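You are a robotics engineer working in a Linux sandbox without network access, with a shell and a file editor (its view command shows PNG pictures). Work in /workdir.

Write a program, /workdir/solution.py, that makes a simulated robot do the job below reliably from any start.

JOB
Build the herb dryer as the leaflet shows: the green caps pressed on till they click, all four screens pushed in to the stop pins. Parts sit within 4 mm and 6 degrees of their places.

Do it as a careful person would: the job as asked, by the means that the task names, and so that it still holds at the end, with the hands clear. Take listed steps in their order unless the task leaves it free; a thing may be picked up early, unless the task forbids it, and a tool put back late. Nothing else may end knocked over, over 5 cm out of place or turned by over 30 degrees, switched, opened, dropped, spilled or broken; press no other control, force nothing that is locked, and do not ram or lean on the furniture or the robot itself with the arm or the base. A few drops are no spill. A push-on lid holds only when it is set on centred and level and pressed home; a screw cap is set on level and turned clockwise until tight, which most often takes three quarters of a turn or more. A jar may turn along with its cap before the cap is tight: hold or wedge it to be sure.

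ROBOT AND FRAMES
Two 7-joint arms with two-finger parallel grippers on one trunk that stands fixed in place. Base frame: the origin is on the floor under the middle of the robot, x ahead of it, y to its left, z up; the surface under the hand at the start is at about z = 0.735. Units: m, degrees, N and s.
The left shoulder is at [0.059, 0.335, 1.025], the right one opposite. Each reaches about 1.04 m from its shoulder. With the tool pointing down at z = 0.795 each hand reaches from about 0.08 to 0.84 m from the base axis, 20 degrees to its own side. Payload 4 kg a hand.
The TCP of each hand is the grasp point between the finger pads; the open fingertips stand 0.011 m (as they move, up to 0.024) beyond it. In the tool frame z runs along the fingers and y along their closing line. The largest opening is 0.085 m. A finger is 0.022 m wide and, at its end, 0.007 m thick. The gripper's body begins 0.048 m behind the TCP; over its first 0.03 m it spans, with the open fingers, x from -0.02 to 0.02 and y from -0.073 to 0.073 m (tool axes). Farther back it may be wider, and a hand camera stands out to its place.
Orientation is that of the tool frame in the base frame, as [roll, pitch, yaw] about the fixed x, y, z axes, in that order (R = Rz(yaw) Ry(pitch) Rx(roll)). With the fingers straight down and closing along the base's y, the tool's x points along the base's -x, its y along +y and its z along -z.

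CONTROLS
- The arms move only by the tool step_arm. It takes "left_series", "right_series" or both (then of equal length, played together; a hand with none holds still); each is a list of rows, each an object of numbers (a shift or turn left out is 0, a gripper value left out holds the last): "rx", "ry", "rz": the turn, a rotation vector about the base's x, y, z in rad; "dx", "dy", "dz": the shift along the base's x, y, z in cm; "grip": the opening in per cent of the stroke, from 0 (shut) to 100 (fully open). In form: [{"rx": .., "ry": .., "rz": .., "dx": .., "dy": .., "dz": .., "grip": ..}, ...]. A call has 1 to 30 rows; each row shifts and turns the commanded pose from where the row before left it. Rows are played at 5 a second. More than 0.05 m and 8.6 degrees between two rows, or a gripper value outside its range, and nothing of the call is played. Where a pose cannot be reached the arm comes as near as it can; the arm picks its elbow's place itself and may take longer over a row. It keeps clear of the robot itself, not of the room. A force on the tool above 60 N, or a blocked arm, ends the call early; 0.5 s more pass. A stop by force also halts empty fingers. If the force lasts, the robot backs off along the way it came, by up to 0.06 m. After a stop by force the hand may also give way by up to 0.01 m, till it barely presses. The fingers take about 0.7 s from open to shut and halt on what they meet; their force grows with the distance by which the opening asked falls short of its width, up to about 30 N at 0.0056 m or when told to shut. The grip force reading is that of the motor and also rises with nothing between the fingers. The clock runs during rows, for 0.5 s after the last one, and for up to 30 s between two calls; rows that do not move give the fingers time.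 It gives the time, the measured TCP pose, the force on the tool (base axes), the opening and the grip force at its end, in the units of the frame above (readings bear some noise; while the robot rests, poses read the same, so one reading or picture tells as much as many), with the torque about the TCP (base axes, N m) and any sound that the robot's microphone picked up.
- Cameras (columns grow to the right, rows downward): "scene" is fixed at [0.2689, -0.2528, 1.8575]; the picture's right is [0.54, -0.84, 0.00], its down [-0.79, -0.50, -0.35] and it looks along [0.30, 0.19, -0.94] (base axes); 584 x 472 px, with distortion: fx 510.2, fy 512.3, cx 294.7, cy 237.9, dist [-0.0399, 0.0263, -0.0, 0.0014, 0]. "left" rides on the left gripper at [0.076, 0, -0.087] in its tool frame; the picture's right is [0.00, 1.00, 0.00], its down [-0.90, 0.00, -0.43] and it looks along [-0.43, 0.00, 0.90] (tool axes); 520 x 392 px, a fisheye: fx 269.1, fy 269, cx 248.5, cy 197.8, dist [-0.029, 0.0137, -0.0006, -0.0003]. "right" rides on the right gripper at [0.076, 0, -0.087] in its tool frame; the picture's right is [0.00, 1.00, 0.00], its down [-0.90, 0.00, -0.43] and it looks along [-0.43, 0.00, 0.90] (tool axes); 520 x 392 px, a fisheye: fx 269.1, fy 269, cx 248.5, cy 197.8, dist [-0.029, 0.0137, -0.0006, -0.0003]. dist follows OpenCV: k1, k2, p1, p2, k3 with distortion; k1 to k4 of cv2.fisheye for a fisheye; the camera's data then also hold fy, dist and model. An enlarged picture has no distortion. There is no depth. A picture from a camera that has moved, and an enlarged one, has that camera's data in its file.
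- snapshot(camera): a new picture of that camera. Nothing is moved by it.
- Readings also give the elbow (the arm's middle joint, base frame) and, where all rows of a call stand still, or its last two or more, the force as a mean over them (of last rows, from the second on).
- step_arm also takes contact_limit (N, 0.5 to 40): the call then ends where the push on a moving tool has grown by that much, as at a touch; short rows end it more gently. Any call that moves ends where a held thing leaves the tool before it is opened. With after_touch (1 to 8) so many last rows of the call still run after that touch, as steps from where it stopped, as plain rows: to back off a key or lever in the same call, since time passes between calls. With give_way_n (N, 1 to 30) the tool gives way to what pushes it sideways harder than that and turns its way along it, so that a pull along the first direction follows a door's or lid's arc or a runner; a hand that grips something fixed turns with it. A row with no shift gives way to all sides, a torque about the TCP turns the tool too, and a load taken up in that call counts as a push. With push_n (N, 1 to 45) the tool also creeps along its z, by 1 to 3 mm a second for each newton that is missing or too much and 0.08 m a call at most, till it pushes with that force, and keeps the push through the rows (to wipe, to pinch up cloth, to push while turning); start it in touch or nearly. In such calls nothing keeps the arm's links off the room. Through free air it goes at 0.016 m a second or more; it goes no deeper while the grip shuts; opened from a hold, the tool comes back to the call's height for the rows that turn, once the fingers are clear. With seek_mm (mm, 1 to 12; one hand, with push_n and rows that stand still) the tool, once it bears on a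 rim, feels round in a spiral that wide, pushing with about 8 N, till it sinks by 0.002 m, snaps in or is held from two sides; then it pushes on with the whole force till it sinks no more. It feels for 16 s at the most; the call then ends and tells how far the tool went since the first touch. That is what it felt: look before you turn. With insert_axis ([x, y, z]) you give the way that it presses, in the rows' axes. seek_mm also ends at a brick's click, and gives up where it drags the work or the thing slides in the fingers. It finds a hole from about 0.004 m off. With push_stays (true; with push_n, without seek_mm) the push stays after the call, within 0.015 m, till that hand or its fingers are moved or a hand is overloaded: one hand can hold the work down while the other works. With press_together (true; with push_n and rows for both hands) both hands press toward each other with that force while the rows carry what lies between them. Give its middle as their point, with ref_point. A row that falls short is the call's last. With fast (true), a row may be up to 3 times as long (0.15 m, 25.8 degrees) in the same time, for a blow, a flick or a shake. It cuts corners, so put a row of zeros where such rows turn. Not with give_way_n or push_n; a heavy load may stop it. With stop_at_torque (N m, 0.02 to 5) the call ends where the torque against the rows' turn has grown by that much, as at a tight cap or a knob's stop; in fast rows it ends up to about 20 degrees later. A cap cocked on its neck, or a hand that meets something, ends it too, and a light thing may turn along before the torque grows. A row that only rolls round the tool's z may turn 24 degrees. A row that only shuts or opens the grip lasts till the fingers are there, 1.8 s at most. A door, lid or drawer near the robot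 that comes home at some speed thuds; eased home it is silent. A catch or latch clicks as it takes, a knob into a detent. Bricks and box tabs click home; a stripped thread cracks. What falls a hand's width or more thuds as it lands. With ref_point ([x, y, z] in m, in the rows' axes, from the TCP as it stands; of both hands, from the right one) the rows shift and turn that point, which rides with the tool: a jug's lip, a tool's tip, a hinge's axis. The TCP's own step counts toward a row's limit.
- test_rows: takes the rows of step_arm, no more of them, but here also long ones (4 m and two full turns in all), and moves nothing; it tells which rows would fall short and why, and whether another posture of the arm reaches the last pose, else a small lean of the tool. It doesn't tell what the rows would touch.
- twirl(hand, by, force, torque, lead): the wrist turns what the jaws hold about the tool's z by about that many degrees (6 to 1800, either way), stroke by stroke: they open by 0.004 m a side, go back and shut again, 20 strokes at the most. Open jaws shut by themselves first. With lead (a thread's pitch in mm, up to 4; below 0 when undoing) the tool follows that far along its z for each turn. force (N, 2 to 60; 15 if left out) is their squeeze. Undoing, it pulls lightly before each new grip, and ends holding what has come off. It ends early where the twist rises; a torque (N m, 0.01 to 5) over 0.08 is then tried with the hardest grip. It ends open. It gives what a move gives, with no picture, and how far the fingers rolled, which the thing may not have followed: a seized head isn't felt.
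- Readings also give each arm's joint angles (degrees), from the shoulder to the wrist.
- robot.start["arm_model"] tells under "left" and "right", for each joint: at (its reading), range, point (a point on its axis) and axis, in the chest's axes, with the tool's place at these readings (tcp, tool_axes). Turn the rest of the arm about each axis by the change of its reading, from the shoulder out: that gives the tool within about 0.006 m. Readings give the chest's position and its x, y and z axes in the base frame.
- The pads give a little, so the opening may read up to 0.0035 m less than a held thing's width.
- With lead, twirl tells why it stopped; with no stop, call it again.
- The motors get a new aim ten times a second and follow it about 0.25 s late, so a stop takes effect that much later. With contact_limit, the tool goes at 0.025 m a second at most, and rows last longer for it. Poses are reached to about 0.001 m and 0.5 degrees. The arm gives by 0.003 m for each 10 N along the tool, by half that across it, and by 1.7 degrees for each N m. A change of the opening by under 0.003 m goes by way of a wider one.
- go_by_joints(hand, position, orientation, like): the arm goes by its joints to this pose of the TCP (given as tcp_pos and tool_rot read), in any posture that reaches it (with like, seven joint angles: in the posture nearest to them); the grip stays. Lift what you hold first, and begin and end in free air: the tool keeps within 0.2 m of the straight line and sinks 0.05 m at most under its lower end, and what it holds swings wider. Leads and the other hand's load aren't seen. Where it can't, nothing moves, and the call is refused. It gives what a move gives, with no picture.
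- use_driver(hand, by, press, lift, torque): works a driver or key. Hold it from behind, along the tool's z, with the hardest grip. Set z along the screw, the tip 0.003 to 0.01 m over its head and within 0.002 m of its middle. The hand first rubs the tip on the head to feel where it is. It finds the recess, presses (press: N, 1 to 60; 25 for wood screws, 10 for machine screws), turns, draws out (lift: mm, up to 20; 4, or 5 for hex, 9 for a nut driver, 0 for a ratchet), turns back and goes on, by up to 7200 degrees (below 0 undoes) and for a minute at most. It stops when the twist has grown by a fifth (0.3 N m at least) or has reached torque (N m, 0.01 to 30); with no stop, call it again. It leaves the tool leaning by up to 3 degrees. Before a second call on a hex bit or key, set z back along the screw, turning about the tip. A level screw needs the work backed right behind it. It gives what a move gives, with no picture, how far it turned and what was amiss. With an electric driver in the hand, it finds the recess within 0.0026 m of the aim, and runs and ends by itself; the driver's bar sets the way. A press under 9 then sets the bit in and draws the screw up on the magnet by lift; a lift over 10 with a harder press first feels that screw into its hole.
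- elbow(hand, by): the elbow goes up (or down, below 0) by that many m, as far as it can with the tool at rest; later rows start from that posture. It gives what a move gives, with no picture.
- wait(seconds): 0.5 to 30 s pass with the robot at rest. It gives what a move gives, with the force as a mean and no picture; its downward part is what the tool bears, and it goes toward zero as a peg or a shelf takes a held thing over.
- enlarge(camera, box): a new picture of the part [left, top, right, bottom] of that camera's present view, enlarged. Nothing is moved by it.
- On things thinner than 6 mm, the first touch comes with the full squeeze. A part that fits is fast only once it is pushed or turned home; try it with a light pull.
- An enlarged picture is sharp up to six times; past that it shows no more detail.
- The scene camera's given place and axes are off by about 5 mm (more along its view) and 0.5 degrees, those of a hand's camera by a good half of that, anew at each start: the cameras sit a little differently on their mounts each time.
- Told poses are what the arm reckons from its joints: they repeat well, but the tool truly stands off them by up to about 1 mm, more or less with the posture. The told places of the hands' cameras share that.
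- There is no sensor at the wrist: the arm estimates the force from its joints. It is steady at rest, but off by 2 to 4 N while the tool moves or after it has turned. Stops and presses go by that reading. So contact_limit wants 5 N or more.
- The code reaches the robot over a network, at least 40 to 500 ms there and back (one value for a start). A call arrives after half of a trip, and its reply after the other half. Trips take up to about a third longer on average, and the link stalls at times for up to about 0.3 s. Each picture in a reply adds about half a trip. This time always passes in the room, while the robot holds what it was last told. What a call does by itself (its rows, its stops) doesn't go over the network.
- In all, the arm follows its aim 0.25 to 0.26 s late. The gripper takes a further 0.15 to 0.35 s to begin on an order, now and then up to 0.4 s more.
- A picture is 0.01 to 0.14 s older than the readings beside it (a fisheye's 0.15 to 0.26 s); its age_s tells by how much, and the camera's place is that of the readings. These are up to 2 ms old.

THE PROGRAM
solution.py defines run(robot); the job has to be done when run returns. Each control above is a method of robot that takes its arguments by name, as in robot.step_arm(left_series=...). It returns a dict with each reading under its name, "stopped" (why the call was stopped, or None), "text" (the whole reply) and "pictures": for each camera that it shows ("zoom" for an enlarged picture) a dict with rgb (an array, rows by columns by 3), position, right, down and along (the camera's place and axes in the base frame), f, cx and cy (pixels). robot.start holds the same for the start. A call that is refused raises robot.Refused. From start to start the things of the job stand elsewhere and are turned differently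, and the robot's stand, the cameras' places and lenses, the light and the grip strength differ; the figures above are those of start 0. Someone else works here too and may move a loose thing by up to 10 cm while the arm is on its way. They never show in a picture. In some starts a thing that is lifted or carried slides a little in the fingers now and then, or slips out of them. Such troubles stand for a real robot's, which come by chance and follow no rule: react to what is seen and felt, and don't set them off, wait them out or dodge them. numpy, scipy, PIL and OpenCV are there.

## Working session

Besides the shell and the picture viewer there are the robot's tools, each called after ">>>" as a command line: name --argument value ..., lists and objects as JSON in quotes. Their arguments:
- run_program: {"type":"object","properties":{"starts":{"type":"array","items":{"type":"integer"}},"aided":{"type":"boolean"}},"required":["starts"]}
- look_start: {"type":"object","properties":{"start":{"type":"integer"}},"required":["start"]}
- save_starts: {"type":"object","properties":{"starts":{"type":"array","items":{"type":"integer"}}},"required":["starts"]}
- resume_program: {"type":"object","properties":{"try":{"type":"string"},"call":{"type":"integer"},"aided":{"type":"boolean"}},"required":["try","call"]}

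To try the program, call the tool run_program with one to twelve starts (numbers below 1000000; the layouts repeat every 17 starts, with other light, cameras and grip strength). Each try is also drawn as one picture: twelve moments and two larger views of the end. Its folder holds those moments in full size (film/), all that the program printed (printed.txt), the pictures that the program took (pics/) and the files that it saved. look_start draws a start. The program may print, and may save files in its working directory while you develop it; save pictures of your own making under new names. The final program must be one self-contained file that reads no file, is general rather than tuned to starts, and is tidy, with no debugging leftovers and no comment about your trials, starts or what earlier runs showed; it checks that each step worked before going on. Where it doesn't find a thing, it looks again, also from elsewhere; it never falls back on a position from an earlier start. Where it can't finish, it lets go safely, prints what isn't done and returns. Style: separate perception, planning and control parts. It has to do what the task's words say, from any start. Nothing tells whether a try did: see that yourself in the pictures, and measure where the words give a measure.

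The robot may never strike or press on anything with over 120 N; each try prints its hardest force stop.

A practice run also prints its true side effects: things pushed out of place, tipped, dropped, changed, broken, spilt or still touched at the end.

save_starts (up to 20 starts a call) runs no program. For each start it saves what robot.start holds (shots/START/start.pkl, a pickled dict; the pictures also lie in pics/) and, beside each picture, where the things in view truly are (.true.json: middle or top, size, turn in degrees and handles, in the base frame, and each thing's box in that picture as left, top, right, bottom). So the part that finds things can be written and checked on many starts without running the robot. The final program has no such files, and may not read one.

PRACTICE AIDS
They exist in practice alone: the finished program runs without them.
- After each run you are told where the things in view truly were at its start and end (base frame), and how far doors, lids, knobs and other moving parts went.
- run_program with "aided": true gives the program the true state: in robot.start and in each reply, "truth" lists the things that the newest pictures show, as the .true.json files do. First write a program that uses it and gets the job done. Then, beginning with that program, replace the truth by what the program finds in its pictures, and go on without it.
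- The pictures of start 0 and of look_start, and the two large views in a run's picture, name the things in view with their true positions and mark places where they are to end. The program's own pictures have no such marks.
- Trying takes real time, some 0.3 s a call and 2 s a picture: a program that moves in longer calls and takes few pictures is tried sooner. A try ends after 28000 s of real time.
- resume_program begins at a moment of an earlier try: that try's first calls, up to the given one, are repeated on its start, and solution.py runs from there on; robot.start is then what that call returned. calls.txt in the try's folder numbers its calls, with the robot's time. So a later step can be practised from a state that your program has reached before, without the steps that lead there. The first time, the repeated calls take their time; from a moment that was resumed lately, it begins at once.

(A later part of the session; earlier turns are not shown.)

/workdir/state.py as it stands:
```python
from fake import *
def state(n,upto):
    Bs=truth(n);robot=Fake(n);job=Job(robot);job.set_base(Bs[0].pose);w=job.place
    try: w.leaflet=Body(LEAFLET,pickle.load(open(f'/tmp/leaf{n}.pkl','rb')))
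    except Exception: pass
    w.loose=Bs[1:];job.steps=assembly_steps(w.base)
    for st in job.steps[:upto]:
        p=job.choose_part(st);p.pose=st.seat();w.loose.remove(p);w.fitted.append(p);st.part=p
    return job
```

```bash
cd /workdir; cat src/f_arm.py src/g_steps.py
```

```text
# ======================================================================================
# Control
# ======================================================================================

class Arm:
    """Moves one arm, works its gripper and takes pictures with its camera. A part that it holds
    is its load; the load's pose follows the tool, and `hold` is how it was gripped. `mount` and
    `bias` correct the told pose of the camera and the told place of the hand; `trim` does so for
    the pictures of one spot. `sounds` lists the snaps and pops heard during its calls."""

    TOUCH = 7.0

    def __init__(self, robot, hand):
        start = robot.start
        self.robot, self.hand = robot, hand
        self.kinematics = Kinematics(start["arm_model"][hand], np.array(start["chest position"]))
        self.first_picture = start["pictures"][hand]
        self.board_tint = wood_tint(self.first_picture["rgb"])
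        self.mount = self.bias = self.trim = LEVEL
        self.other, self.sounds = None, []
        self.load, self.load_width, self.hold = None, 0.0, LEVEL
        self._read(start)
        self.aim = self.pose[:3, 3]

    @property
    def body(self):
        return Body(gripper(self.gap), self.pose)

    def _read(self, reply):
        pose = (self.bias @ shift(*reply[f"{self.hand}_tcp_pos"])
                @ turn("xyz", reply[f"{self.hand}_tool_rot"]))
        if self.load:
            self.load.pose = pose @ inv(self.pose) @ self.load.pose
        self.pose, self.reply = pose, reply
        self.joints = np.array(reply[f"{self.hand}_joint angles"], float)
        self.gap = reply[f"{self.hand}_finger_gap"]

    def _ask(self, control, **arguments):
        try:
            reply = getattr(self.robot, control)(**arguments)
        except self.robot.Refused as refusal:
            raise Refusal(f"the {self.hand} arm refused a call ({refusal})") from None
        for heard in re.findall("heard:(.*)", reply["text"]):
            self.sounds += re.findall("snap|pop", heard.replace("click", "snap"))
        return reply

    def _call(self, control, **arguments):
        """Makes one move and tells whether it ran to its end."""
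        self._read(self._ask(control, **arguments))
        if self.reply["stopped"]:
            self.aim = self.pose[:3, 3]
        if self.load and self.gap < self.load_width - 4 * MM:
            name, self.load = self.load.shape.name, None
            raise Setback(f"the {name} left the fingers")
        return not self.reply["stopped"]

    def _play(self, rows, **options):
        return self._call("step_arm", **{f"{self.hand}_series": rows}, **options)

    def _swing(self, joints):
        """Tells whether the arm got there. A late report of a lost load does not hold it up."""
        pose = self.kinematics.forward(joints)[0]
        for _ in range(2):
            if self._call("go_by_joints", hand=self.hand, position=pose[:3, 3].tolist(),
                          orientation=roll_pitch_yaw(pose).tolist(), like=joints.tolist()):
                self.aim, self.trim = (self.bias @ pose)[:3, 3], LEVEL
                return True
            if "left the tool" not in self.reply["stopped"]:
                break
        return False

    def swing_to(self, joints):
        """Goes to a posture by the joints, in shorter swings if the robot refuses a long one.
        If the arm meets something, it goes back and keeps off that place from then on."""
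        start, sweep = self.joints, np.abs(joints - self.joints).max()
        try:
            arrived = self._swing(joints)
        except Refusal:
            if sweep < 25:
                self.kinematics.refused.append((joints, 0.8 * sweep))
                raise
            self.swing_to((start + joints) / 2)
            self.swing_to(joints)
            return
        if not arrived:
            reason, gone = self.reply["stopped"], np.abs(self.joints - start).max()
            self.kinematics.refused.append((self.joints, min(0.8 * gone, 25)))
            self._swing(start)
            raise Setback(f"the {self.hand} arm was {reason}")

    def slide_to(self, pose, limit=None, pace=10 * MM):
        """Goes straight to a pose, by `pace` a row, and tells whether it got there before the push
        on the tool grew by the limit. Steps count from the aim, as the readings jitter about it."""
        step = np.r_[pose[:3, 3] - self.aim, step_between(self.pose, pose)[3:]]
        count = int(max(norm(step[:3]) / pace, norm(step[3:]) / np.radians(4))) + 1
        values = step / count * (100, 100, 100, 1, 1, 1)
        row = dict(zip(("dx", "dy", "dz", "rx", "ry", "rz"), values.tolist()))
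        options = {"contact_limit": limit} if limit else {}
        for played in range(0, count, 30):
            if not self._play([row] * min(30, count - played), **options):
                return False
        self.aim = pose[:3, 3] + 0.25 * np.clip(self.pose[:3, 3] - pose[:3, 3], -MM, MM)
        return True

    def feel_to(self, pose, pace=3 * MM, limit=TOUCH):
        """Like slide_to, but it gives up only at a touch that is felt twice at the same place.
        Tells whether the tool got there: a light touch just holds it back."""
        last = np.inf
        while not self.slide_to(pose, limit, pace) and self.way_to(pose) < last - 1.5 * MM:
            last = self.way_to(pose)
        return self.way_to(pose) < 2.5 * MM

    def way_to(self, pose):
        return norm(pose[:3, 3] - self.pose[:3, 3])

    def tool_for(self, pose):
        """The tool's pose that puts the load at the given pose."""
        return self.load.nearest_twin(pose) @ inv(self.load.pose) @ self.pose

    def grasp(self):
        return Grasp(self.load.shape, inv(self.load.pose) @ self.pose, self.gap)

    def set_gap(self, gap):
        self._play([{"grip": float(np.clip(100 * gap / 0.085, 0, 100))}])

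    def grab(self, part, width):
        opening = self.gap
        self.set_gap(0)
        self._call("wait", seconds=0.5)
        if not -3.5 * MM < self.gap - width < 2.5 * MM:
            self.let_go(opening)
            raise Setback(f"the fingers did not close on the {part.shape.name}")
        self.load, self.load_width, self.hold = part, self.gap, inv(self.pose) @ part.pose

    def let_go(self, opening):
        """Takes the push off the tool, opens the fingers and draws them back."""
        self.load = None
        if norm(self.aim - self.pose[:3, 3]) > MM:
            self.slide_to(self.pose)
        self.set_gap(opening)
        self.slide_to(self.pose @ shift(z=-APPROACH))

    def view_of(self, picture):
        told = shift(*picture["position"])
        axes = np.array([picture["right"], picture["down"], picture["along"]]).T
        told[:3, :3] = Rotation.from_matrix(axes).as_matrix()
        return View(picture, self.trim @ self.bias @ told @ self.mount, self.body, self.board_tint)

    def wide_view(self):
        self._call("wait", seconds=0.5)
        return self.view_of(self._ask("snapshot", camera=self.hand)["pictures"][self.hand])

    def close_views(self, *groups):
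        """An enlarged view of each group of points that needs a closer one than the one before."""
        self._call("wait", seconds=0.5)
        lens = View(self.first_picture, self.pose @ CAMERA @ self.mount, None, None)
        views, last = [], np.inf
        for points in groups:
            pixels = np.clip(lens.project(points), 0, lens.size)
            half = np.clip(np.ptp(pixels, axis=0).max() / 2 + 14, 45, lens.size[1] / 2)
            middle = np.clip((pixels.min(0) + pixels.max(0)) / 2, half, lens.size - half)
            if half < 0.55 * last:
                box, last = np.r_[middle - half, middle + half].astype(int).tolist(), half
                reply = self._ask("enlarge", camera=self.hand, box=box)
                views.append(self.view_of(reply["pictures"]["zoom"]))
        return views


# ======================================================================================
# The job
# ======================================================================================

# An opening on a part's way to its seat: how far from the seat the part is when it enters, the
# points of the part that enter, and the bodies that form the opening.
Gate = namedtuple("Gate", "distance lead guides")


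class Step:
    """The fitting of one part. It goes to its seat along a straight way, against `direction`.

    standoff: how far before a gate it is lined up; probe: how far it is put in before that is
    checked; push: how far beyond the seat the yielding arm then aims; slack: how far its `mark` may
    end from its place (mm, along the base's axes); tight_axis: where it is hardest to hit; side:
    -1 on the right, 1 on the left; guides: the bodies that fix the seat; part: the body that sits
    there once the step is done; misfits: those that would not hold there."""

    direction, standoff, probe, push = UP, 7 * MM, 6 * MM, 3 * MM
    mark, slack, tight_axis = (0, 0, 0), (3, 3, 2.5), (0, 0, 0)

    def __init__(self, name, base, side=0):
        self.name, self.base, self.side = name, base, side
        self.part, self.misfits = None, []
        self.setbacks, self.tried_spots = 0, []

    @property
    def way(self):
        """From the seat to where the part is well clear of its guides."""
        return (self.gates()[0].distance + max(self.standoff, 18 * MM)) * self.direction

    def before_seat(self, distance):
        return shift(*distance * self.direction) @ self.seat()

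    def held_at(self, distance):
        """How the part is to be held at this distance from its seat."""
        return self.before_seat(distance)

    def surroundings(self, gate, radius):
        """Points around a gate's opening and around the lead of the part that waits before it."""
        leads = np.vstack([apply(self.held_at(gate.distance + ahead), gate.lead)
                           for ahead in (MM, self.standoff)])
        return (leads[:, None] + radius * np.vstack([np.eye(3), -np.eye(3)])).reshape(-1, 3)

    def offset(self, part):
        return apply(part.pose, self.mark) - apply(self.seat(), self.mark)

    def distance_left(self, part, gate=None):
        """How far the part, or its lead for a gate, has still to go."""
        if gate is None:
            return self.offset(part) @ self.direction
        entering = self.held_at(gate.distance)
        pose = Body(self.shape, entering).nearest_twin(part.pose)
        return gate.distance + np.max((apply(pose, gate.lead) - apply(entering, gate.lead))
                                      @ self.direction)

    def is_entered(self, part):
        """Whether the part is somewhere between its first gate and its seat."""
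        distance = np.clip(self.distance_left(part), 0, self.gates()[0].distance)
        return part.shape is self.shape and part.is_near(self.before_seat(distance), 12, 12)

    def is_seated(self, part):
        offset = self.offset(part) @ self.base.pose[:3, :3]
        return np.all(np.abs(offset) / MM < self.slack) and part.is_near(self.seat(), 12, 6)

    def resting_pose(self, part):
        """The seated part's pose, rid of what is only an error of measurement."""
        return self.seat()


class FrameStep(Step):
    """A frame tends to lean toward its runners. Set against the slot's inner wall, it cannot."""

    shape, probe, slack, tight_axis = FRAME, 5 * MM, (3.5, 3.5, 3.5), (0, 1, 0)

    def __init__(self, name, base, side):
        super().__init__(name, base, side)
        self.guides = [base]

    def gates(self):
        return [Gate(SLOT_DEPTH, [(-0.06, 0, 0), (0.06, 0, 0)], self.guides)]

    def seat(self):
        return (self.base.pose @ shift(0, 0.081 * self.side, -SLOT_DEPTH)
                @ turn("z", 90 + 90 * self.side))

    def held_at(self, distance):
        at_wall = shift(y=2.5 * MM) @ turn("x", 1.1) if distance < 10 * MM else LEVEL
        return self.before_seat(distance) @ at_wall

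    def resting_pose(self, part):
        x, y, _ = apply(inv(self.seat()) @ part.pose, (0, 0, 0.18))
        return self.seat() @ along((x, 0, 0), np.array([0, y, 0.18]))

    def point(self, x, z):
        """A point in the fitted frame's middle plane; x counts toward the rear of the dryer."""
        return apply(self.part.pose, np.array([-self.side * x, 0, z]) * MM)


class RailStep(Step):
    """A rail is hooked aslant over the right dowel, which it then draws along till its other hole
    is over the left one."""

    shape, slack, tight_axis = RAIL, (3.5, 3.5, 3), (0, 1, 0)

    def __init__(self, name, base, frames, x):
        super().__init__(name, base)
        self.frames, self.x = frames, x

    @property
    def guides(self):
        return [frame.part for frame in self.frames]

    def gates(self):
        return [Gate((22.3 - 7 * frame.side) * MM, [(0, 0.081 * frame.side, -0.006)], [frame.part])
                for frame in self.frames]

    def seat(self):
        right, left = (frame.point(self.x, 170.7) for frame in self.frames)
        return shift(*(right + left) / 2) @ turn("z", heading(left - right) - 90)

    def held_at(self, distance):
        pose = self.before_seat(distance)
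        if distance < 8 * MM:
            return pose @ shift(y=-(inv(self.base.pose) @ pose)[1, 3])
        frame = self.frames[0 if distance > 23 * MM else 1]
        x, y, _ = apply(inv(pose), frame.point(self.x, 185))
        return pose @ shift(x, y - 0.081 * frame.side) @ turn("x", 5)

    def resting_pose(self, part):
        pose = Body(RAIL, self.seat()).nearest_twin(part.pose)
        return shift(*pose[:2, 3], self.seat()[2, 3]) @ turn("z", heading(pose[:, 1]) - 90)


class CapStep(Step):
    """A cap looks the same whether it has snapped on or only lies on its dowel."""

    shape, standoff, probe = CAP, 24 * MM, 5 * MM

    def __init__(self, name, base, frame, rail):
        super().__init__(name, base, frame.side)
        self.frame, self.rail, self.snapped = frame, rail, False

    def is_seated(self, part):
        return self.snapped and super().is_seated(part)

    @property
    def guides(self):
        return [self.frame.part, self.rail.part]

    def gates(self):
        return [Gate(10.3 * MM, [(0, 0, -0.009)], [self.frame.part])]

    def seat(self):
        return shift(*self.frame.point(self.rail.x, 185.7))


class PinStep(Step):
    shape, standoff, mark, slack = PIN, 10 * MM, (0, 0, 0.183), (5, 5, 4)

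    def __init__(self, name, base, rail, side):
        super().__init__(name, base, side)
        self.rail = rail

    @property
    def guides(self):
        return [self.rail.part]

    def holes(self):
        lower = apply(self.base.pose, (0.048, 0.035 * self.side, 0))
        return lower, apply(self.rail.part.pose, (0, 0.035 * self.side, 0.006))

    @property
    def direction(self):
        lower, upper = self.holes()
        return unit(upper - lower)

    def gates(self):
        return [Gate(175 * MM, [(0, 0, 0)], self.guides), Gate(16.3 * MM, [(0, 0, 0)], [self.base])]

    def seat(self):
        return along(self.holes()[1], self.direction) @ shift(z=-0.175)


class ScreenStep(Step):
    """A screen is carried in just above its runners and let down on them near the pins."""

    shape, standoff, probe, push, slack = SCREEN, 10 * MM, 25 * MM, 2 * MM, (4, 3.5, 3)

    def __init__(self, name, base, frames, height):
        super().__init__(name, base)
        self.frames, self.height = frames, height

    @property
    def guides(self):
        return [frame.part for frame in self.frames]

    @property
    def direction(self):
        return -self.base.pose[:3, 0]

    def gates(self):
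        return [Gate(105 * MM, [(0.05, y, 0.016) for y in (-0.065, 0.065)], self.guides)]

    def seat(self):
        middle = np.mean([frame.point(0, self.height) for frame in self.frames], axis=0)
        _, y, z = apply(inv(self.base.pose), middle)
        return self.base.pose @ shift(-5 * MM, y, z)

    def is_seated(self, part):
        return super().is_seated(part) and self.distance_left(part) < 2 * MM

    def held_at(self, distance):
        return shift(z=(3 if distance > 10 * MM else 0.5) * MM) @ self.before_seat(distance)


def assembly_steps(base):
    """The steps in the order of the leaflet."""
    sides = {"right": -1, "left": 1}
    frames = [FrameStep(f"{name} side frame", base, side) for name, side in sides.items()]
    rails = [RailStep(f"{name} rail", base, frames, x)
             for name, x in (("rear", 48.2), ("front", -48.2))]
    caps = [CapStep(f"{name} cap of the {rail.name}", base, frame, rail)
            for rail in rails for name, frame in zip(sides, frames)]
    pins = [PinStep(f"{name} stop pin", base, rails[0], side) for name, side in sides.items()]
    screens = [ScreenStep(f"screen {number}", base, frames, height)
               for number, height in enumerate(RUNNER_TOPS, 1)]
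    return frames + rails + caps + pins + screens
```

```bash
cd /workdir; sed -n 1,290p src/h_job.py
```

```text
def unlike(views, target, degrees):
    """A penalty for directions that lie within so many degrees of an earlier view."""
    return lambda directions: sum(
        np.maximum(degrees - angle_between(directions, view.eye - target), 0) / 3 for view in views)


class Job:
    ATTEMPTS = 7
    LOOKOUTS = [(-0.09, 0.13), (-0.05, 0.44), (-0.09, -0.13), (-0.05, -0.44)]
    FURTHER_LOOKOUTS = [(0.15, -0.3), (-0.16, -0.28), (0.12, 0.0), (0.15, 0.3), (-0.16, 0.28)]
    NUDGES = [(0, 0)] * 3 + [(0, 0.6), (0, -0.6), (0, 0), (1, 0), (-1, 0), (0, 1.2), (0, -1.2)]

    def __init__(self, robot):
        self.arms = [Arm(robot, hand) for hand in HANDS]
        self.arms[0].other, self.arms[1].other = reversed(self.arms)
        self.parked = set()
        self.place = self.planner = None
        self.steps, self.unheard_snaps = [], 0

    def run(self):
        self.get_bearings()
        self.steps = assembly_steps(self.place.base)
        self.assemble(survey_first=True)
        self.check_assembly()
        self.assemble(survey_first=False)

    def assemble(self, survey_first):
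        """Works through the open steps. After a setback it looks over the whole table again."""
        while steps := self.open_steps():
            step = max(steps, key=lambda step: any(map(step.is_entered, self.place.loose)))
            try:
                if survey_first:
                    self.free_hands()
                    self.survey([Body(one.shape, one.before_seat(distance)) for one in steps
                                 for distance in [0] + [gate.distance for gate in one.gates()]])
                    survey_first = False
                else:
                    self.fit_part(step)
                    self.secure_caps()
            except Setback as setback:
                print(f"{step.name}: {setback}")
                step.setbacks, survey_first = step.setbacks + 1, True
                if step.setbacks >= self.ATTEMPTS:
                    raise Setback(f"the {step.name} could not be fitted") from None

    def open_steps(self):
        """The steps that may be done now: the next one, or those of all caps that are still off."""
        steps = [step for step in self.steps if step.part is None]
        return [step for step in steps if step is steps[0] or step.shape is steps[0].shape is CAP]

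    def check_assembly(self):
        """Looks over the finished dryer and reopens the steps whose parts seem to have moved."""
        views, dryer = [], Body(DRYER, self.place.base.pose)
        for _ in range(3):
            views = self.look_closely(dryer, dryer.surface, views, np.array([-1, 0, 0.8]), 30)
        self.place.line_up([[view] for view in views], [self.place.base], dryer.middle, [])
        seen = [Body(step.shape, step.part.pose) for step in self.steps]
        moved = [step for step, part in zip(self.steps, seen)
                 if not (self.refit(part, views, leeway(2, 1), part.middle) and step.is_seated(part))]
        for step in moved:
            self.reopen(step)

    def reopen(self, step):
        if step.part:
            self.place.fitted.remove(step.part)
            self.place.loose.append(step.part)
            step.part = None

    def stand_clear(self):
        """Empties the hands and takes them away from the work."""
        for action in [self.free_hands] + [functools.partial(self.park, arm) for arm in self.arms]:
            try:
                if self.planner:
                    action()
            except Setback as setback:
                print(f"While standing clear: {setback}")

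    # ---- getting about

    def swing(self, arm, goal):
        """Takes the arm to a posture by a free path; by another one if the robot refuses it."""
        for tries_left in reversed(range(4)):
            try:
                for posture in self.planner.route(arm, goal):
                    arm.swing_to(posture)
                return
            except Refusal:
                if not tries_left or arm.kinematics.is_refused(goal):
                    raise

    def park(self, arm):
        """Takes the arm out of the way; the other one first if that hems it in."""
        if arm not in self.parked:
            try:
                self.swing(arm, self.planner.parking[arm])
            except Blocked:
                for one in (arm.other, arm):
                    self.swing(one, self.planner.parking[one])
            self.parked.add(arm)

    def travel(self, arm, goal):
        self.park(arm.other)
        self.parked.discard(arm)
        self.swing(arm, goal)

    def arm_for(self, point):
        """The arm on the point's side; near the middle, the one that is already at work."""
        return min(self.arms, key=lambda arm: abs(arm.kinematics.shoulder[1] - point[1])
                   + 0.2 * (arm in self.parked))

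    # ---- looking

    def get_bearings(self):
        """Finds the base, calibrates both cameras on it and makes the arms agree on its place."""
        self.set_base(self.find_base())
        poses = []
        for arm in self.arms:
            poses.append(self.calibrate(arm))
            self.set_base(stepped(poses[0], step_between(poses[0], poses[-1]) / 2))
        for arm, pose in zip(self.arms, poses):
            arm.bias = shift(*self.place.base.pose[:3, 3] - pose[:3, 3])

    def set_base(self, pose):
        self.place = Workplace(pose)
        self.planner = Planner(self.place, self.arms)

    def find_base(self):
        for rise in range(3):
            for arm in self.arms:
                if rise:
                    arm.slide_to(shift(-0.05, 0, 0.05) @ arm.pose)
                view = arm.wide_view() if rise else arm.view_of(arm.first_picture)
                if (pose := find_base(view, TABLE_HEIGHT)) is not None:
                    return pose
        raise Setback("the dryer's base is nowhere to be seen")

    def calibrate(self, arm):
        """Looks at the base from several sides to find how the camera sits on the hand."""
        base, views = self.place.base, []
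        top = apply(base.pose, BASE.segments[:12, 0])

        def dislike(directions, tools):
            turns = [angle_between(tools[:, :3, 0], view.hand.pose[:3, 0]) for view in views]
            slant = (12, 38, 25, 38)[len(views) % 4]
            return (np.abs(angle_between(directions, UP) - slant) / 8
                    + unlike(views, base.middle, 35)(directions)
                    + sum(np.maximum(75 - turned, 0) / 12 for turned in turns))

        while len(views) < 10:
            self.travel(arm, self.planner.viewpoint(arm, top, 0.28, dislike, base))
            views += arm.close_views(top)
            if len(views) >= 4 and (found := calibrate_camera(base, views, self.place.bodies(base))):
                arm.mount, pose = found
                return pose
        raise Setback(f"the {arm.hand} camera does not show the base clearly")

    def survey(self, guesses):
        """Looks over the table, from more places if need be, and finds all loose parts."""
        views = []
        for lookouts in (self.LOOKOUTS, self.FURTHER_LOOKOUTS):
            spots = apply(self.place.top_of(self.place.board), np.c_[lookouts, [0] * len(lookouts)])
            for spot in sorted(spots, key=lambda spot: self.arm_for(spot) in self.parked):
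                views.append(self.overlook(self.arm_for(spot), spot))
            if not self.place.leaflet:
                self.place.find_leaflet(views)
            self.place.find_loose_parts(views, self.place.parts_in_holders() + guesses,
                                        thorough=lookouts is self.FURTHER_LOOKOUTS)
            if self.place.leaflet and not self.place.missing():
                return

    def overlook(self, arm, spot):
        def dislike(directions, tools):
            return (angle_between(directions, np.array([-0.15, 0, 1])) / 8
                    + angle_between(tools[:, :3, 0], np.array([-1, 0, 0])) / 30)

        self.travel(arm, self.planner.viewpoint(arm, spot[None] + 0.2 * UP, 0.22, dislike))
        if arm.gap < 0.08:
            arm.set_gap(0.085)
        return arm.wide_view()

    def look_closely(self, part, points, views, wish, slant):
        """One more close view of a part, unlike the earlier ones, at about that slant to `wish`."""
        arm = self.arm_for(part.middle)

        def dislike(directions, _):
            return (np.abs(angle_between(directions, wish) - slant) / 15
                    + unlike(views, part.middle, 1.2 * slant + 10)(directions))

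        distance = 0.18 + 0.8 * part.shape.radius
        self.travel(arm, self.planner.viewpoint(arm, points, distance, dislike, part))
        return [*views, *arm.close_views(points)]

    def inspect_loose(self, part):
        views = []
        for _ in range(2):
            views = self.look_closely(part, part.surface, views, UP, 22)
        found = self.place.measure_loose(part, views)
        if found and part.shape is CAP and abs(part.pose[2, 2]) < 0.8:
            if mouth_evidence(part, views, self.place.bodies(part)) < 0.5:
                end = -np.sign(part.pose[0, 2]) * part.pose[:3, 2]
                views = self.look_closely(part, part.surface, views, end + 0.8 * UP, 0)
                found = self.place.measure_loose(part, views)
        if not found:
            raise Setback(f"the {part.shape.name} is not where it was")

    def inspect(self, part, step):
        """Measures a part that is not yet fitted, in the dryer or wherever it lies."""
        if step.is_entered(part):
            views, wish = [], step.direction + 0.6 * UP
            for _ in range(3):
                views = self.look_closely(part, self.with_margin(part), views, wish, 40)
            if self.measure_entered(part, step, [[view] for view in views]):
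                return
        self.inspect_loose(part)

    @staticmethod
    def with_margin(part):
        return np.vstack([part.surface, ring(*part.middle - 0.01 * UP, 0.035, 8)])

    def measure_entered(self, part, step, outlooks, hands=()):
        """Measures a part against its guides. Tells whether two outlooks or more show both."""
        mark = apply(part.pose, step.mark)
        trims = self.place.line_up(outlooks, step.guides, mark, list(hands))
        outlooks = [views for views, trim in zip(outlooks, trims) if trim is not None]
        return len(outlooks) > 1 and bool(
            self.refit(part, sum(outlooks, []), leeway(2, 1), mark, hands))

    def refit(self, body, views, spread, centre, hands=()):
        """Corrects a body's pose from new views. Gives the fit, or None if they do not show it."""
        others = [*hands, *self.place.bodies(body)]
        fit = fit_body(body, views, others, spread, shift(*centre))
        if (fit.support > 0.75
                or is_recognised(Body(body.shape, fit.pose), fit.support, views, others)):
            body.pose = fit.pose
            return fit
        return None

    def measure_load(self, arm, views, side_views=(), lead=None):
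        """Finds how the part sits between the pads, where it may have slid or turned. The hand's
        own camera hardly shows how far off its lead is; that takes views from aside."""
        part, tool = arm.load, arm.trim @ arm.pose
        others = [arm.body, *self.place.bodies(part)]

        def fit_in(views, wide):
            return fit_warily(Body(part.shape, tool @ arm.hold), views, others,
                              leeway((1.2, 0.8, 0.6), 0.7), wide, tool @ FROM_CAMERA)

        fit, slid = fit_in(views, leeway((7, 1, 7), (1, 9, 1)))
        if not is_exact(part.shape, fit):
            raise Setback(f"the {part.shape.name} does not sit in the fingers as it should")
        part.pose = fit.pose
        if slid:
            arm.hold = inv(tool) @ fit.pose
        if side_views:
            fit, _ = fit_in(views + side_views, leeway((1.2, 0.8, 3), (1.5, 2, 1.5)))
            if fit.consensus < 0.88:
                other = fit_from_aside(part, apply(part.pose, lead), views, side_views, others)
                fit = other if other.consensus > fit.consensus + 0.04 else fit
            part.pose = fit.pose

    # ---- handling

    def fit_part(self, step):
        """Moves a part, as often as it takes, till it is known to sit in a place of its kind."""
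        part = self.choose_part(step)
        for _ in range(6):
            self.inspect(part, step)
            if step.is_seated(part):
                self.accept(part, step)
            else:
                self.advance(part, step)
            if part in self.place.fitted + step.misfits:
                return
        raise Setback(f"the {part.shape.name} does not come to sit in its place")

    def accept(self, part, step):
        part.pose, step.part = step.resting_pose(part), part
        self.place.loose.remove(part)
        self.place.fitted.append(part)

    def advance(self, part, step):
        """Makes one move with a part: to its seat, or to where a better grasp can take it."""
        if step.is_entered(part):
            goal = Station(self.planner, part, part.pose, -step.offset(part))
            move = self.planner.transfer(goal, goal, self.planner.holds(part.shape))
            if move is None:
                raise Setback(f"no hand gets at the {part.shape.name}")
            self.pick(part, move, np.zeros(3))
```

```bash
cd /workdir; sed -n 291,540p src/h_job.py; cat devlog.py
```

```text
        else:
            upright = part.shape in IN_HOLDERS and part.pose[2, 2] > 0.9
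            source = Station(self.planner, part, part.pose, UP * (0.07 if upright else 0.045))
            goal = self.seat_station(part, step)
            move = self.planner.next_transfer(part, source, goal)
            self.pick(part, move, source.way)
            self.travel(move.arm, move.place.away)
        if move.station is not goal:
            self.lay_down(move.arm, move.place)
        elif part.shape is CAP:
            self.leave_cap(move.arm, step, move.place)
        else:
            self.leave_part(move.arm, step, move.place)

    def seat_station(self, part, step):
        return Station(self.planner, part, step.seat(), step.way)

    def choose_part(self, step):
        """The part that is easiest to bring to the seat, from the seat's own side if possible."""
        def effort(part):
            needed = step_between(part.pose, part.nearest_twin(step.seat()))
            tries = sum(norm(spot - part.middle) < 15 * MM for spot in step.tried_spots)
            return (not step.is_entered(part), norm(needed[:3]) + 0.2 * norm(needed[3:])
                    + 0.15 * tries + 0.35 * np.sign(step.side * needed[1]))

        parts = [part for part in self.place.loose
                 if part.shape is step.shape and part not in step.misfits]
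        if not parts:
            step.misfits.clear()
            raise Setback(f"no {step.shape.name} that fits is in sight")
        part = min(parts, key=effort)
        step.tried_spots.append(part.middle)
        return part

    def pick(self, part, move, way):
        arm = move.arm
        part.pose = move.pick.pose
        self.park(arm.other)
        arm.set_gap(move.pick.opening)
        self.travel(arm, move.pick.outside)
        fit = self.refit(part, arm.close_views(part.surface), Workplace.FLAT, part.middle)
        if not (fit and is_exact(part.shape, fit)):
            raise Setback(f"the {part.shape.name} is not where it was")
        tool = part.pose @ move.grasp.pose
        if not (arm.feel_to(tool @ shift(z=-0.6 * APPROACH), pace=6 * MM)
                and arm.feel_to(tool, pace=4 * MM)):
            arm.slide_to(tool @ shift(z=-APPROACH))
            raise Setback(f"the hand met something on its way to the {part.shape.name}")
        arm.grab(part, move.grasp.width)
        arm.slide_to(shift(*way) @ tool, pace=6 * MM)
        self.measure_load(arm, arm.close_views(part.surface))

    def lay_down(self, arm, reach):
        self.measure_load(arm, arm.close_views(arm.load.surface))
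        arm.feel_to(arm.tool_for(reach.pose))
        arm.let_go(reach.opening)

    def free_hands(self):
        """Lays down what a hand still holds, or lets it go as low over the board as may be."""
        for arm, height in itertools.product(self.arms, (0, 0.008, 0.02, 0.04, 0.065)):
            if part := arm.load:
                grasp = arm.grasp()
                reaches = [stage.reach(arm, grasp, arm.joints)
                           for stage in self.planner.stages(part, height)]
                if reach := min(filter(None, reaches), key=lambda one: one.cost, default=None):
                    self.travel(arm, reach.away)
                    arm.feel_to(arm.tool_for(reach.pose))
                    arm.let_go(reach.opening)
        if any(arm.load for arm in self.arms):
            raise Setback("there is no place to lay a part down")

    # ---- fitting

    def post_watcher(self, arm, step, reach):
        """Has the other hand look down at the gates from aside; from a new place if it is watching
        them already. Gives the arms that watch them."""
        points = np.vstack([step.surroundings(gate, (6 * MM, 6 * MM, 0)) for gate in step.gates()])
        own, former = ((one.pose @ CAMERA)[:3, 3] - points.mean(0) for one in (arm, arm.other))
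        top, watching = points[np.argmax(points[:, 2])], arm.other not in self.parked

        def dislike(directions, tools):
            return (np.maximum(np.abs(angle_between(directions, own) - 90) - 20, 0) / 6
                    + np.maximum(angle_between((tools @ CAMERA)[:, :3, 3] - top, UP) - 75, 0) / 2
                    + watching * np.maximum(45 - angle_between(directions, former), 0) / 4
                    + 4 * np.abs(directions @ step.tight_axis))

        try:
            posture = self.planner.viewpoint(arm.other, points, 0.25, dislike, arm.load,
                                             [reach.outside, reach.inside, reach.away])
            self.parked.discard(arm.other)
            self.swing(arm.other, posture)
        except Setback:
            return [arm]
        return [arm, arm.other]

    def sight(self, watchers, step, gate, line_up=True):
        """Measures the held part and what it goes into, in the same pictures."""
        arm = watchers[0]
        wide, near = (step.surroundings(gate, radius * MM) for radius in (40, 14))
        for one in watchers if line_up else ():
            one.trim = LEVEL
        outlooks = [one.close_views(np.vstack([arm.load.surface, wide]), near) for one in watchers]
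        entering = step.held_at(gate.distance)
        opening = apply(entering, gate.lead).mean(0)
        if line_up:
            trims = self.place.line_up(outlooks, gate.guides, opening, [arm.body])
            for one, trim in zip(watchers, trims):
                one.trim = LEVEL if trim is None else trim
        self.measure_load(arm, *outlooks, lead=apply(inv(arm.load.nearest_twin(entering)), opening))

    def pass_gate(self, watchers, step, gate, nudge):
        """Lines the held part up before an opening and puts it in a little. Tells if it went in."""
        arm = watchers[0]
        for _ in range(3):
            self.sight(watchers, step, gate)
            waiting = step.held_at(gate.distance + step.standoff)
            if arm.load.is_near(waiting, 3, 1.5):
                break
            arm.feel_to(arm.tool_for(waiting))
        aside = shift(*np.array(nudge) * MM)
        arm.feel_to(arm.tool_for(aside @ step.held_at(gate.distance + 3 * MM)), pace=4 * MM)
        before = arm.pose
        inside = aside @ step.held_at(gate.distance - step.probe)
        arm.feel_to(arm.tool_for(inside), pace=step.probe / 5)
        self.sight(watchers, step, gate, line_up=False)
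        if step.distance_left(arm.load, gate) < gate.distance - 0.55 * step.probe:
            return True
        arm.slide_to(shift(*(step.standoff - 3 * MM) * step.direction) @ before, pace=4 * MM)
        return False

    def insert(self, arm, step, reach):
        """Takes the held part through its gates to the seat. Gives the arms that watch it."""
        start = arm.pose
        try:
            watchers = self.post_watcher(arm, step, reach)
            ahead = [gate for gate in step.gates()
                     if step.distance_left(arm.load, gate) > gate.distance - 3 * MM]
            for number, gate in enumerate(ahead):
                if number:
                    arm.feel_to(arm.tool_for(step.held_at(gate.distance + step.standoff)), 5 * MM)
                for misses, nudge in enumerate(self.NUDGES):
                    if misses in (2, 5):
                        watchers = self.post_watcher(arm, step, reach)
                    if self.pass_gate(watchers, step, gate, nudge):
                        break
                else:
                    raise Setback(f"the {step.shape.name} does not go in")
            arm.feel_to(arm.tool_for(step.held_at(4 * MM)), pace=4 * MM)
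            arm.feel_to(arm.tool_for(step.held_at(-step.push)), pace=MM)
        except Setback:
            back = (start[:3, 3] - arm.pose[:3, 3]) @ step.direction
            arm.feel_to(shift(*back * step.direction) @ arm.pose, limit=15)
            raise
        return watchers

    def leave_part(self, arm, step, reach):
        part, watchers = arm.load, self.insert(arm, step, reach)
        arm.let_go(reach.opening)
        outlooks = [one.close_views(self.with_margin(part)) for one in watchers]
        if self.measure_entered(part, step, outlooks, [arm.body]) and step.is_seated(part):
            self.accept(part, step)

    def leave_cap(self, arm, step, reach):
        """A cap does not snap onto every dowel, so it is tried on one after the other."""
        cap = arm.load
        while not self.snap_on(arm, step, reach):
            step.misfits.append(cap)
            arm.slide_to(arm.tool_for(shift(*step.way) @ step.seat()), pace=5 * MM)
            others = [(one, self.seat_station(cap, one).reach(arm, arm.grasp(), arm.joints))
                      for one in self.open_steps() if cap not in one.misfits]
            step, reach = min(((one, reach) for one, reach in others if reach),
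                              key=lambda entry: norm(entry[0].offset(cap)), default=(None, None))
            if step is None:
                return self.free_hands()
            self.travel(arm, reach.away)
        step.snapped = True
        arm.let_go(reach.opening)
        self.accept(cap, step)

    def snap_on(self, arm, step, reach):
        """Presses the held cap onto a dowel. Tells whether it clicked or else is fast, so that
        the frame comes along on a light pull."""
        snaps, frame = self.heard("snap"), step.frame.part
        watchers = self.insert(arm, step, reach)
        for pulls_left in (2, 1, 0):
            if self.heard("snap") == snaps:
                arm.slide_to(arm.tool_for(step.held_at(-9 * MM)), limit=16, pace=1.5 * MM)
            if self.heard("snap") > snaps or not pulls_left:
                self.unheard_snaps += self.heard("snap") == snaps
                return True
            arm.slide_to(shift(z=7 * MM) @ arm.pose, pace=3 * MM)
            views = sum((one.close_views(frame.surface) for one in watchers), [])
            low, high = (fit_body(Body(FRAME, shift(z=rise) @ frame.pose), views,
                                  [arm.body, *self.place.bodies(frame)], leeway(1, 0.5)).support
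                         for rise in (0, 6 * MM))
            if low > high - 0.05:
                return False

    def secure_caps(self):
        """Once a cap was heard to pop, presses on the caps, the latest first, till one clicks."""
        steps = [step for step in self.steps if step.shape is CAP and step.snapped]
        for part in reversed(self.place.fitted):
            if part.shape is CAP and self.fast_caps() < len(steps):
                self.press_home(part)
        if self.fast_caps() < len(steps):
            self.unheard_snaps -= self.fast_caps()
            for step in steps:
                step.snapped = False
                self.reopen(step)
            raise Setback("a cap has come loose")

    def press_home(self, cap):
        station = Station(self.planner, cap, cap.pose, 0.03 * UP)
        holds = [(arm, press, 0) for arm in self.arms for press in presses()]
        if move := self.planner.transfer(station, station, holds):
            arm, tool, snaps = move.arm, move.pick.pose @ move.grasp.pose, self.heard("snap")
            self.travel(arm, move.pick.away)
            arm.set_gap(0)
            for force in (12, 22):
                if self.heard("snap") == snaps:
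                    arm.slide_to(shift(z=3 * MM) @ tool, pace=5 * MM)
                    arm.slide_to(shift(z=-force * MM) @ tool, limit=force, pace=1.5 * MM)
            arm.slide_to(shift(*station.way) @ tool)

    def heard(self, sound):
        return sum(arm.sounds.count(sound) for arm in self.arms)

    def fast_caps(self):
        return self.heard("snap") + self.unheard_snaps - self.heard("pop")


def run(robot):
    job = Job(robot)
    try:
        job.run()
        outcome = "The herb dryer is built."
    except Setback as setback:
        left = ", ".join(step.name for step in job.steps if step.part is None) or "everything"
        outcome = f"Stopped because {setback}. Not done: {left}."
    job.stand_clear()
    print(outcome)


# ---------------- development logging (not part of the final program)
import pickle as _pickle, time as _time, traceback as _tb
_LOG = open("log.txt", "w"); _FITS = open("fits.pkl", "wb"); _S = dict(n=0, clock=0.0, fit=0, quiet=0, truth={})
def _log(*a): print(f"[{_S['n']} {_S['clock']:.0f}s]", *a, file=_LOG, flush=True)
def _r(v, k=1): return "(" + " ".join(f"{x:.{k}f}" for x in v) + ")"
def _pp(T): return _r(T[:3, 3] * 1000) + _r(Rotation.from_matrix(T[:3, :3]).as_euler("xyz", degrees=True))
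def _tw(t): return _r(t[:3] * 1000) + _r(np.degrees(t[3:]))
class _Proxy:
    def __init__(s, robot): s._r = robot; s.start = robot.start; s.Refused = robot.Refused
    def __getattr__(s, name):
        def call(**kw):
            try: r = getattr(s._r, name)(**kw)
            except s.Refused as e:
                _log("REFUSED", name, e, kw if name == 'go_by_joints' else '', _S.get('joints')); raise
            _S['n'] += 1; _S['clock'] = r.get('clock', _S['clock'])
            for k, p in (r.get('pictures') or {}).items(): p['tag'] = f"{_S['n']:03d}_{k}"
            for t in r.get('truth') or []:
                key = (t['name'], tuple(t['centre']), t.get('yaw'), t.get('tilt'))
                if key not in _S['truth']: _S['truth'][key] = 1; _log("  truth", *key)
            if 'left_joint angles' in r: _S['joints'] = (r['left_joint angles'], r['right_joint angles'])
            if name in ('snapshot', 'enlarge'):
                for x in r['text'].split('\n'):
                    if 'heard' in x: _log("  >", name, x[:100])
                return r
            h = kw.get('hand') or ('left' if 'left_series' in kw else 'right')
            extra = [x[:150] for x in r['text'].split('\n') if x and not x.startswith(('left_', 'right_', 'chest', 'clock', 'left joints', 'right joints', 'truth'))]
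            rows = kw.get(h + '_series')
            what = f"rows{len(rows)}" + _r([10 * sum(x.get(k, 0) for x in rows) for k in ('dx', 'dy', 'dz')]) + (f" grip{rows[-1]['grip']:.0f}" if 'grip' in rows[-1] else '') + ''.join(f" {k}={v}" for k, v in kw.items() if 'series' not in k) if rows else name
            if name != 'wait' or extra: _log("  >", h[0], what, _r(np.array(r[h + '_tcp_pos']) * 1000), 'F' + _r(r[h + '_contact_force'], 0), f"gap{r[h + '_finger_gap'] * 1000:.1f}", *extra)
            return r
        return call
_vinit = View.__init__
def _view_init(s, picture, *a): _vinit(s, picture, *a); s.tag = picture.get('tag'); s.meta = {k: picture.get(k) for k in ('f', 'cx', 'cy', 'dist', 'model')}
View.__init__ = _view_init
def _dumpv(views): return [(v.tag, v.meta, v.pose, v.hand.pose, v.hand.shape.boxes[4, 1, 0] * 2, v.board_tint) for v in views]
_fit_body = fit_body
def fit_body(body, views, others, spread, frame=None):
    f = _fit_body(body, views, others, spread, frame); _S['fit'] += 1
    _pickle.dump(dict(id=_S['fit'], call=_S['n'], shape=body.shape.name, pose=body.pose, views=_dumpv(views), others=[(o.shape.name, o.pose) for o in others], spread=spread, frame=frame, out=f.pose, support=f.support), _FITS); _FITS.flush()
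    mid = shift(*body.shape.middle)
    _log("    fit" if _S['quiet'] else "  fit", f"#{_S['fit']}", body.shape.name, f"s{f.support:.2f}" + (f"c{f.consensus * 100:.0f}" if len(views) > 1 else ''), _pp(f.pose), 'd' + _tw(step_between(body.pose @ mid, f.pose @ mid)))
    return f
def _wrap(cls, name, after=None, quiet=False, before=None):
    real = getattr(cls, name)
    def f(s, *a, **k):
        _log(name.upper(), before(s, *a) if before else ''); _S['quiet'] += quiet
        try: r = real(s, *a, **k)
        except Setback as e:
            if not hasattr(e, 'told'): e.told = 1; _log("SETBACK in", name, e)
            raise
        finally: _S['quiet'] -= quiet
        if after: _log(name.upper(), '->', after(s, r, *a))
        return r
    setattr(cls, name, f)
def _desc(s, m, part, src, goal):
    t = lambda T: f"{angle_between(T[:3, 2], -UP):.0f}{'^' if T[2, 0] > 0.05 else 'v' if T[2, 0] < -0.05 else ''}/{heading(T[:, 0] if abs(T[2, 0]) < .9 else T[:, 2]):.0f}"
    return f"{m.arm.hand} {t(m.pick.pose @ m.grasp.pose)}>{t(m.place.pose @ m.grasp.pose)} area{m.grasp.area} cost{m.cost:.1f} {_pp(m.grasp.pose)}" + ('' if m.station is goal else ' STAGE ' + _pp(m.place.pose))
_wrap(Job, 'calibrate', lambda s, r, arm: f"{arm.hand} mount {_tw(to_twist(arm.mount))} base {_pp(r)}", True)
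_wrap(Job, 'survey', lambda s, r, *a: f"missing {[m.name for m in s.place.missing()]} leaflet {s.place.leaflet and _pp(s.place.leaflet.pose)} " + ' '.join(b.shape.name.split()[-1] + _r(b.middle * 1000, 0) for b in s.place.loose), True)
_wrap(Job, 'fit_part', before=lambda s, step: f"===== {step.name}")
_wrap(Job, 'inspect', lambda s, r, p, st: _pp(p.pose), True)
_wrap(Job, 'measure_entered', lambda s, r, p, st, *a: f"seen={r} " + _pp(p.pose) + f" ENTERED seated={st.is_seated(p)} off" + _r(st.offset(p) * 1000) + _r(np.degrees(step_between(p.nearest_twin(st.seat()), p.pose)[3:])) + ('' if r else 'UNSEEN'))
_wrap(Workplace, 'line_up', lambda s, r, *a: ' '.join('None' if t is None else _r(t[:3, 3] * 1000) for t in r), True)
_wrap(Job, 'post_watcher', lambda s, r, arm, st, *a: f"{len(r)} angle {angle_between(*[apply(x.pose @ CAMERA, np.zeros(3)) - apply(st.held_at(st.gates()[0].distance), st.gates()[0].lead).mean(0) for x in s.arms]):.0f}")
_wrap(Job, 'pass_gate', lambda s, r, *a: r)
_wrap(Job, 'snap_on', lambda s, r, arm, st, *a: f'{st.name} {r}')
_free = Job.survey
def _count(s, g):
    _S['setbacks'] = _S.get('setbacks', -1) + 1
    if _S['setbacks'] > DEV_MAX: raise RuntimeError('too many setbacks')
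    _free(s, g)
Job.survey = _count
_wrap(Planner, 'next_transfer', _desc)
for _n in DEV_WRAPS: _wrap(Job, _n)
_run = run
def run(robot):
    for h in HANDS: robot.start['pictures'][h]['tag'] = '000_' + h
    t = _time.time()
    try: _run(_Proxy(robot))
    except Exception: _log("CRASH", _tb.format_exc()); print(_tb.format_exc()[-100:])
    print(f"calls {_S['n']} clock {_S['clock']:.0f} real {_time.time() - t:.0f} cpu {_time.process_time():.0f}")
```

```bash
cd /workdir; cat ed.py; cat t27.py; cat fake.py | head -120
```

```text
def edit(path,*pairs):
    s=open(path).read()
    for a,b in zip(pairs[::2],pairs[1::2]):
        if isinstance(a,tuple):
            i=s.index(a[0]);j=s.index(a[1],i) if a[1] else len(s);s=s[:i]+b+s[j:]
        else:
            assert s.count(a)==1,(path,s.count(a),a);s=s.replace(a,b)
    open(path,'w').write(s)
"""benchmark of loaded routes"""
from state import *
import cProfile,pstats
rng=np.random.default_rng(int(sys.argv[1]));o=[];tot=0
for n,k in [(8,6),(3,10),(3,11),(3,13),(0,4),(8,13),(2,12),(9,7),(16,8),(5,10),(12,5),(10,12)][int(sys.argv[1])::2]:
    job=state(n,k);st=job.steps[k];P=job.planner
    for a in job.arms: a.swing_to(P.parking[a])
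    part=job.choose_part(st);f=f'/tmp/mv{n}_{k}.pkl'
    try: h,q0,q1,gp,w=pickle.load(open(f,'rb'))
    except Exception:
        m=P.next_transfer(part,Station(P,part,part.pose,UP*(0.07 if part.shape in IN_HOLDERS else 0.045)),job.seat_station(part,st))
        h,q0,q1,gp,w=job.arms.index(m.arm),m.pick.away,m.place.away,m.grasp.pose,m.grasp.width;pickle.dump((h,q0,q1,gp,w),open(f,'wb'))
    arm=job.arms[h];arm.set_gap(w);arm.swing_to(q0);part.pose=arm.pose@inv(gp);arm.load=part
    if (n,k)==(8,6): q1=np.array([27.0, 35.0, -18.0, 110.0, 16.0, 38.0, 95.0]);arm=job.arms[1];job.arms[h].load=None;arm.set_gap(w);arm.swing_to(np.array([-22.0, 52.0, -0.0, 73.0, 5.0, 70.0, 105.0]));part.pose=arm.pose@inv(gp);arm.load=part
    t=time.time();pr=cProfile.Profile();pr.enable() if len(sys.argv)>2 else 0
    try: r=P.route(arm,q1)
    except Setback: r=None
    pr.disable();dt=time.time()-t
    if len(sys.argv)>2 and dt>10: pstats.Stats(pr).sort_stats('cumtime').print_stats(18);break
    if r:
        path=np.vstack([np.linspace(a,b,20) for a,b in zip([arm.joints]+r,r)]);ft=P.footing(arm,path)*100
        print(n,st.name,len(r),f'foot {ft[0]:.0f} {ft.min():.0f} {ft[-1]:.0f} z{arm.kinematics.forward(path)[0][:,2,3].max():.2f} {dt:.0f}s room',(P.room(arm,path,[arm.other.joints])[::10]*1000).round(),flush=True)
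    else: print(n,st.name,'NONE',round(dt))
"""kinematic dry run of the job with perfect perception: python3 fake.py starts..."""
from dev import *
import sys,dev,traceback
class Fake:
    class Refused(Exception): pass
    def __init__(s,n):
        s.start=start(n);s.clock=0;s.pics=0;s.swings=0
        s.K={h:Kinematics(s.start['arm_model'][h],np.array(s.start['chest position'])) for h in HANDS}
        s.q={h:np.array(s.start[h+'_joint angles']) for h in HANDS};s.gap={h:0.085 for h in HANDS};s.width=0
    def reply(s):
        r={'stopped':None,'text':'','clock':s.clock}
        for h in HANDS:
            T=s.K[h].forward(s.q[h])[0]
            r.update({h+'_tcp_pos':T[:3,3],h+'_tool_rot':Rotation.from_matrix(T[:3,:3]).as_euler('xyz',degrees=True),h+'_joint angles':s.q[h],h+'_finger_gap':s.gap[h],h+'_contact_force':[0,0,0]})
        return r
    def wait(s,seconds): s.clock+=seconds+0.3;return s.reply()
    def go_by_joints(s,hand,position,orientation,like):
        s.swings+=1;s.clock+=np.abs(s.q[hand]-like).max()/20+1.2;s.q[hand]=np.array(like);return s.reply()
    def step_arm(s,left_series=None,right_series=None,**kw):
        h='left' if left_series else 'right';s.clock+=0.8
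        for r in left_series or right_series:
            s.clock+=0.2
            if 'grip' in r: s.gap[h]=max(r['grip']*0.00085,s.width if r['grip']==0 else 0);continue
            if not r: continue
            T=stepped(s.K[h].forward(s.q[h])[0],np.array([r[k] for k in('dx','dy','dz','rx','ry','rz')])/[100,100,100,1,1,1])
            for it in range(2):
                F=s.K[h].forward(s.q[h]+0.01*np.eye(8,7))[0];J=np.c_[F[:7,:3,3]-F[7,:3,3],Rotation.from_matrix(F[:7,:3,:3]@F[7,:3,:3].T).as_rotvec()].T/0.01
                s.q[h]=s.q[h]+np.linalg.pinv(J)@step_between(F[7],T)
        return s.reply()
    def snapshot(s,camera): s.pics+=1;return {'text':'','pictures':{camera:s.pic(camera)}}
    def enlarge(s,camera,box): s.pics+=1;return {'text':'','pictures':{'zoom':s.pic(camera)}}
    def pic(s,h):
        C=s.K[h].forward(s.q[h])[0]@CAMERA
        return dict(s.start['pictures'][h],position=C[:3,3],right=C[:3,0],down=C[:3,1],along=C[:3,2])
def describe(part,m):
    a=m.pick.pose@m.grasp.pose;b=m.place.pose@m.grasp.pose
    t=lambda T:f"{angle_between(T[:3,2],-UP):.0f}{'^' if T[2,0]>0.05 else 'v' if T[2,0]<-0.05 else ''}"
    return f"{part.shape.name.split()[-1][:3]}:{m.arm.hand[0]}{t(a)}>{t(b)},{m.grasp.span:.0f},c{m.cost:.0f}"
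def dry(n,edit=None,only=None):
    Bs=truth(n);robot=Fake(n);out=[];t0=time.time()
    if edit: edit(Bs)
    try: leaf=pickle.load(open(f'/tmp/leaf{n}.pkl','rb'))
    except Exception:
        w=Workplace(Bs[0].pose);dev.fit_body=REAL['fit'];REAL['leaf'](w,start_views(n));leaf=w.leaflet and w.leaflet.pose;pickle.dump(leaf,open(f'/tmp/leaf{n}.pkl','wb'))
    if leaf is None: out.append('NOLEAF')
    dev.find_base=lambda *a:Bs[0].pose
    dev.calibrate_camera=lambda *a:(LEVEL,Bs[0].pose)
    dev.fit_body=lambda b,*a,**k:Fit(b.pose,1.0,1.0,np.eye(6)*1e9)
    dev.colour_match=dev.mouth_evidence=lambda *a:1.0
    Workplace.measure_loose=lambda *a:True
    kinds=dict(zip(sorted([b for b in Bs if b.shape is CAP],key=lambda b:b.pose[1,3]),(1,-1,1,-1)))
    def ins(s,arm,step,reach):
        p=arm.load;w=REAL['ins'](s,arm,step,reach);arm.slide_to(arm.tool_for(step.seat()))
        if p.shape is CAP and kinds[p]*step.side*step.rail.x>0: arm.sounds.append('snap')
        return w
    def pw(s,arm,step,reach):
        w=REAL['pw'](s,arm,step,reach);c=np.vstack([step.surroundings(g,0.006) for g in step.gates()]);e=[(a.pose@CAMERA)[:3,3] for a in w]
        hid=np.any([b.hides(c,e[-1]) for b in s.place.bodies(arm.load)+[arm.body]],axis=0).mean()
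        out[-1]+=f"|{angle_between(e[0]-c.mean(0),e[-1]-c.mean(0)):.0f}"+(f"h{hid:.1f}" if hid>0.25 else '');return w
    Job.post_watcher=pw
    Job.insert=ins
    def fl(w,v): w.leaflet=None if leaf is None else Body(LEAFLET,leaf)
    def fp(w,v,g,thorough): w.loose=[b for b in Bs[1:] if b not in w.fitted]
    Workplace.find_leaflet=fl;Workplace.find_loose_parts=fp
    def nt(s,part,src,goal):
        t=time.time();m=REAL['nt'](s,part,src,goal);robot.width=m.grasp.width
        out.append(describe(part,m)+('' if m.station is goal else '*')+(f'({time.time()-t:.0f}s)' if time.time()-t>6 else ''));return m
    def rt(s,arm,goal):
        t=time.time()
        try: r=REAL['rt'](s,arm,goal)
        except Setback:
            o=[arm.other.joints];ends=np.array([arm.joints,goal])
            out.append(f"\n  ROUTE {arm.hand} load {arm.load and arm.load.shape.name} room {s.room(arm,ends,o)} armroom {s.arm_room(arm,ends,o)} {ends.round().tolist()} {[pp(T) for T in arm.kinematics.forward(ends)[0]]}\n");raise
        path=np.vstack([np.linspace(a,b,20) for a,b in zip([arm.joints]+r,r)]);f=s.footing(arm,path);z=arm.kinematics.forward(path)[0][:,2,3].max()
        if f.min()<min(f[0],f[-1],0.1)-0.021: out.append(f'[foot {f.min()*100:.0f}]')
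        if z>1.33: out.append(f'[z{z:.2f}{"L" if arm.load else ""}]')
        if time.time()-t>15: out.append(f'[route {len(r)} {time.time()-t:.0f}s]')
        return r
    Planner.next_transfer=nt;Job.ATTEMPTS=2;Planner.route=rt
    dev.print=lambda *a:out.append(' '.join(map(str,a))) if len(a)==1 and not a[0].startswith('Stopped because the r') and 'could not be fitted' not in a[0] else None
    try: run(robot)
    except Exception: traceback.print_exc()
    print(n,f'clock {robot.clock:.0f} pics {robot.pics} swings {robot.swings} cpu {time.time()-t0:.0f}',*out,flush=True)
REAL=dict(fit=fit_body,leaf=Workplace.find_leaflet,nt=Planner.next_transfer,rt=Planner.route,ins=Job.insert,pw=Job.post_watcher)
if __name__=='__main__':
    for n in sys.argv[1:]: dry(int(n))
```

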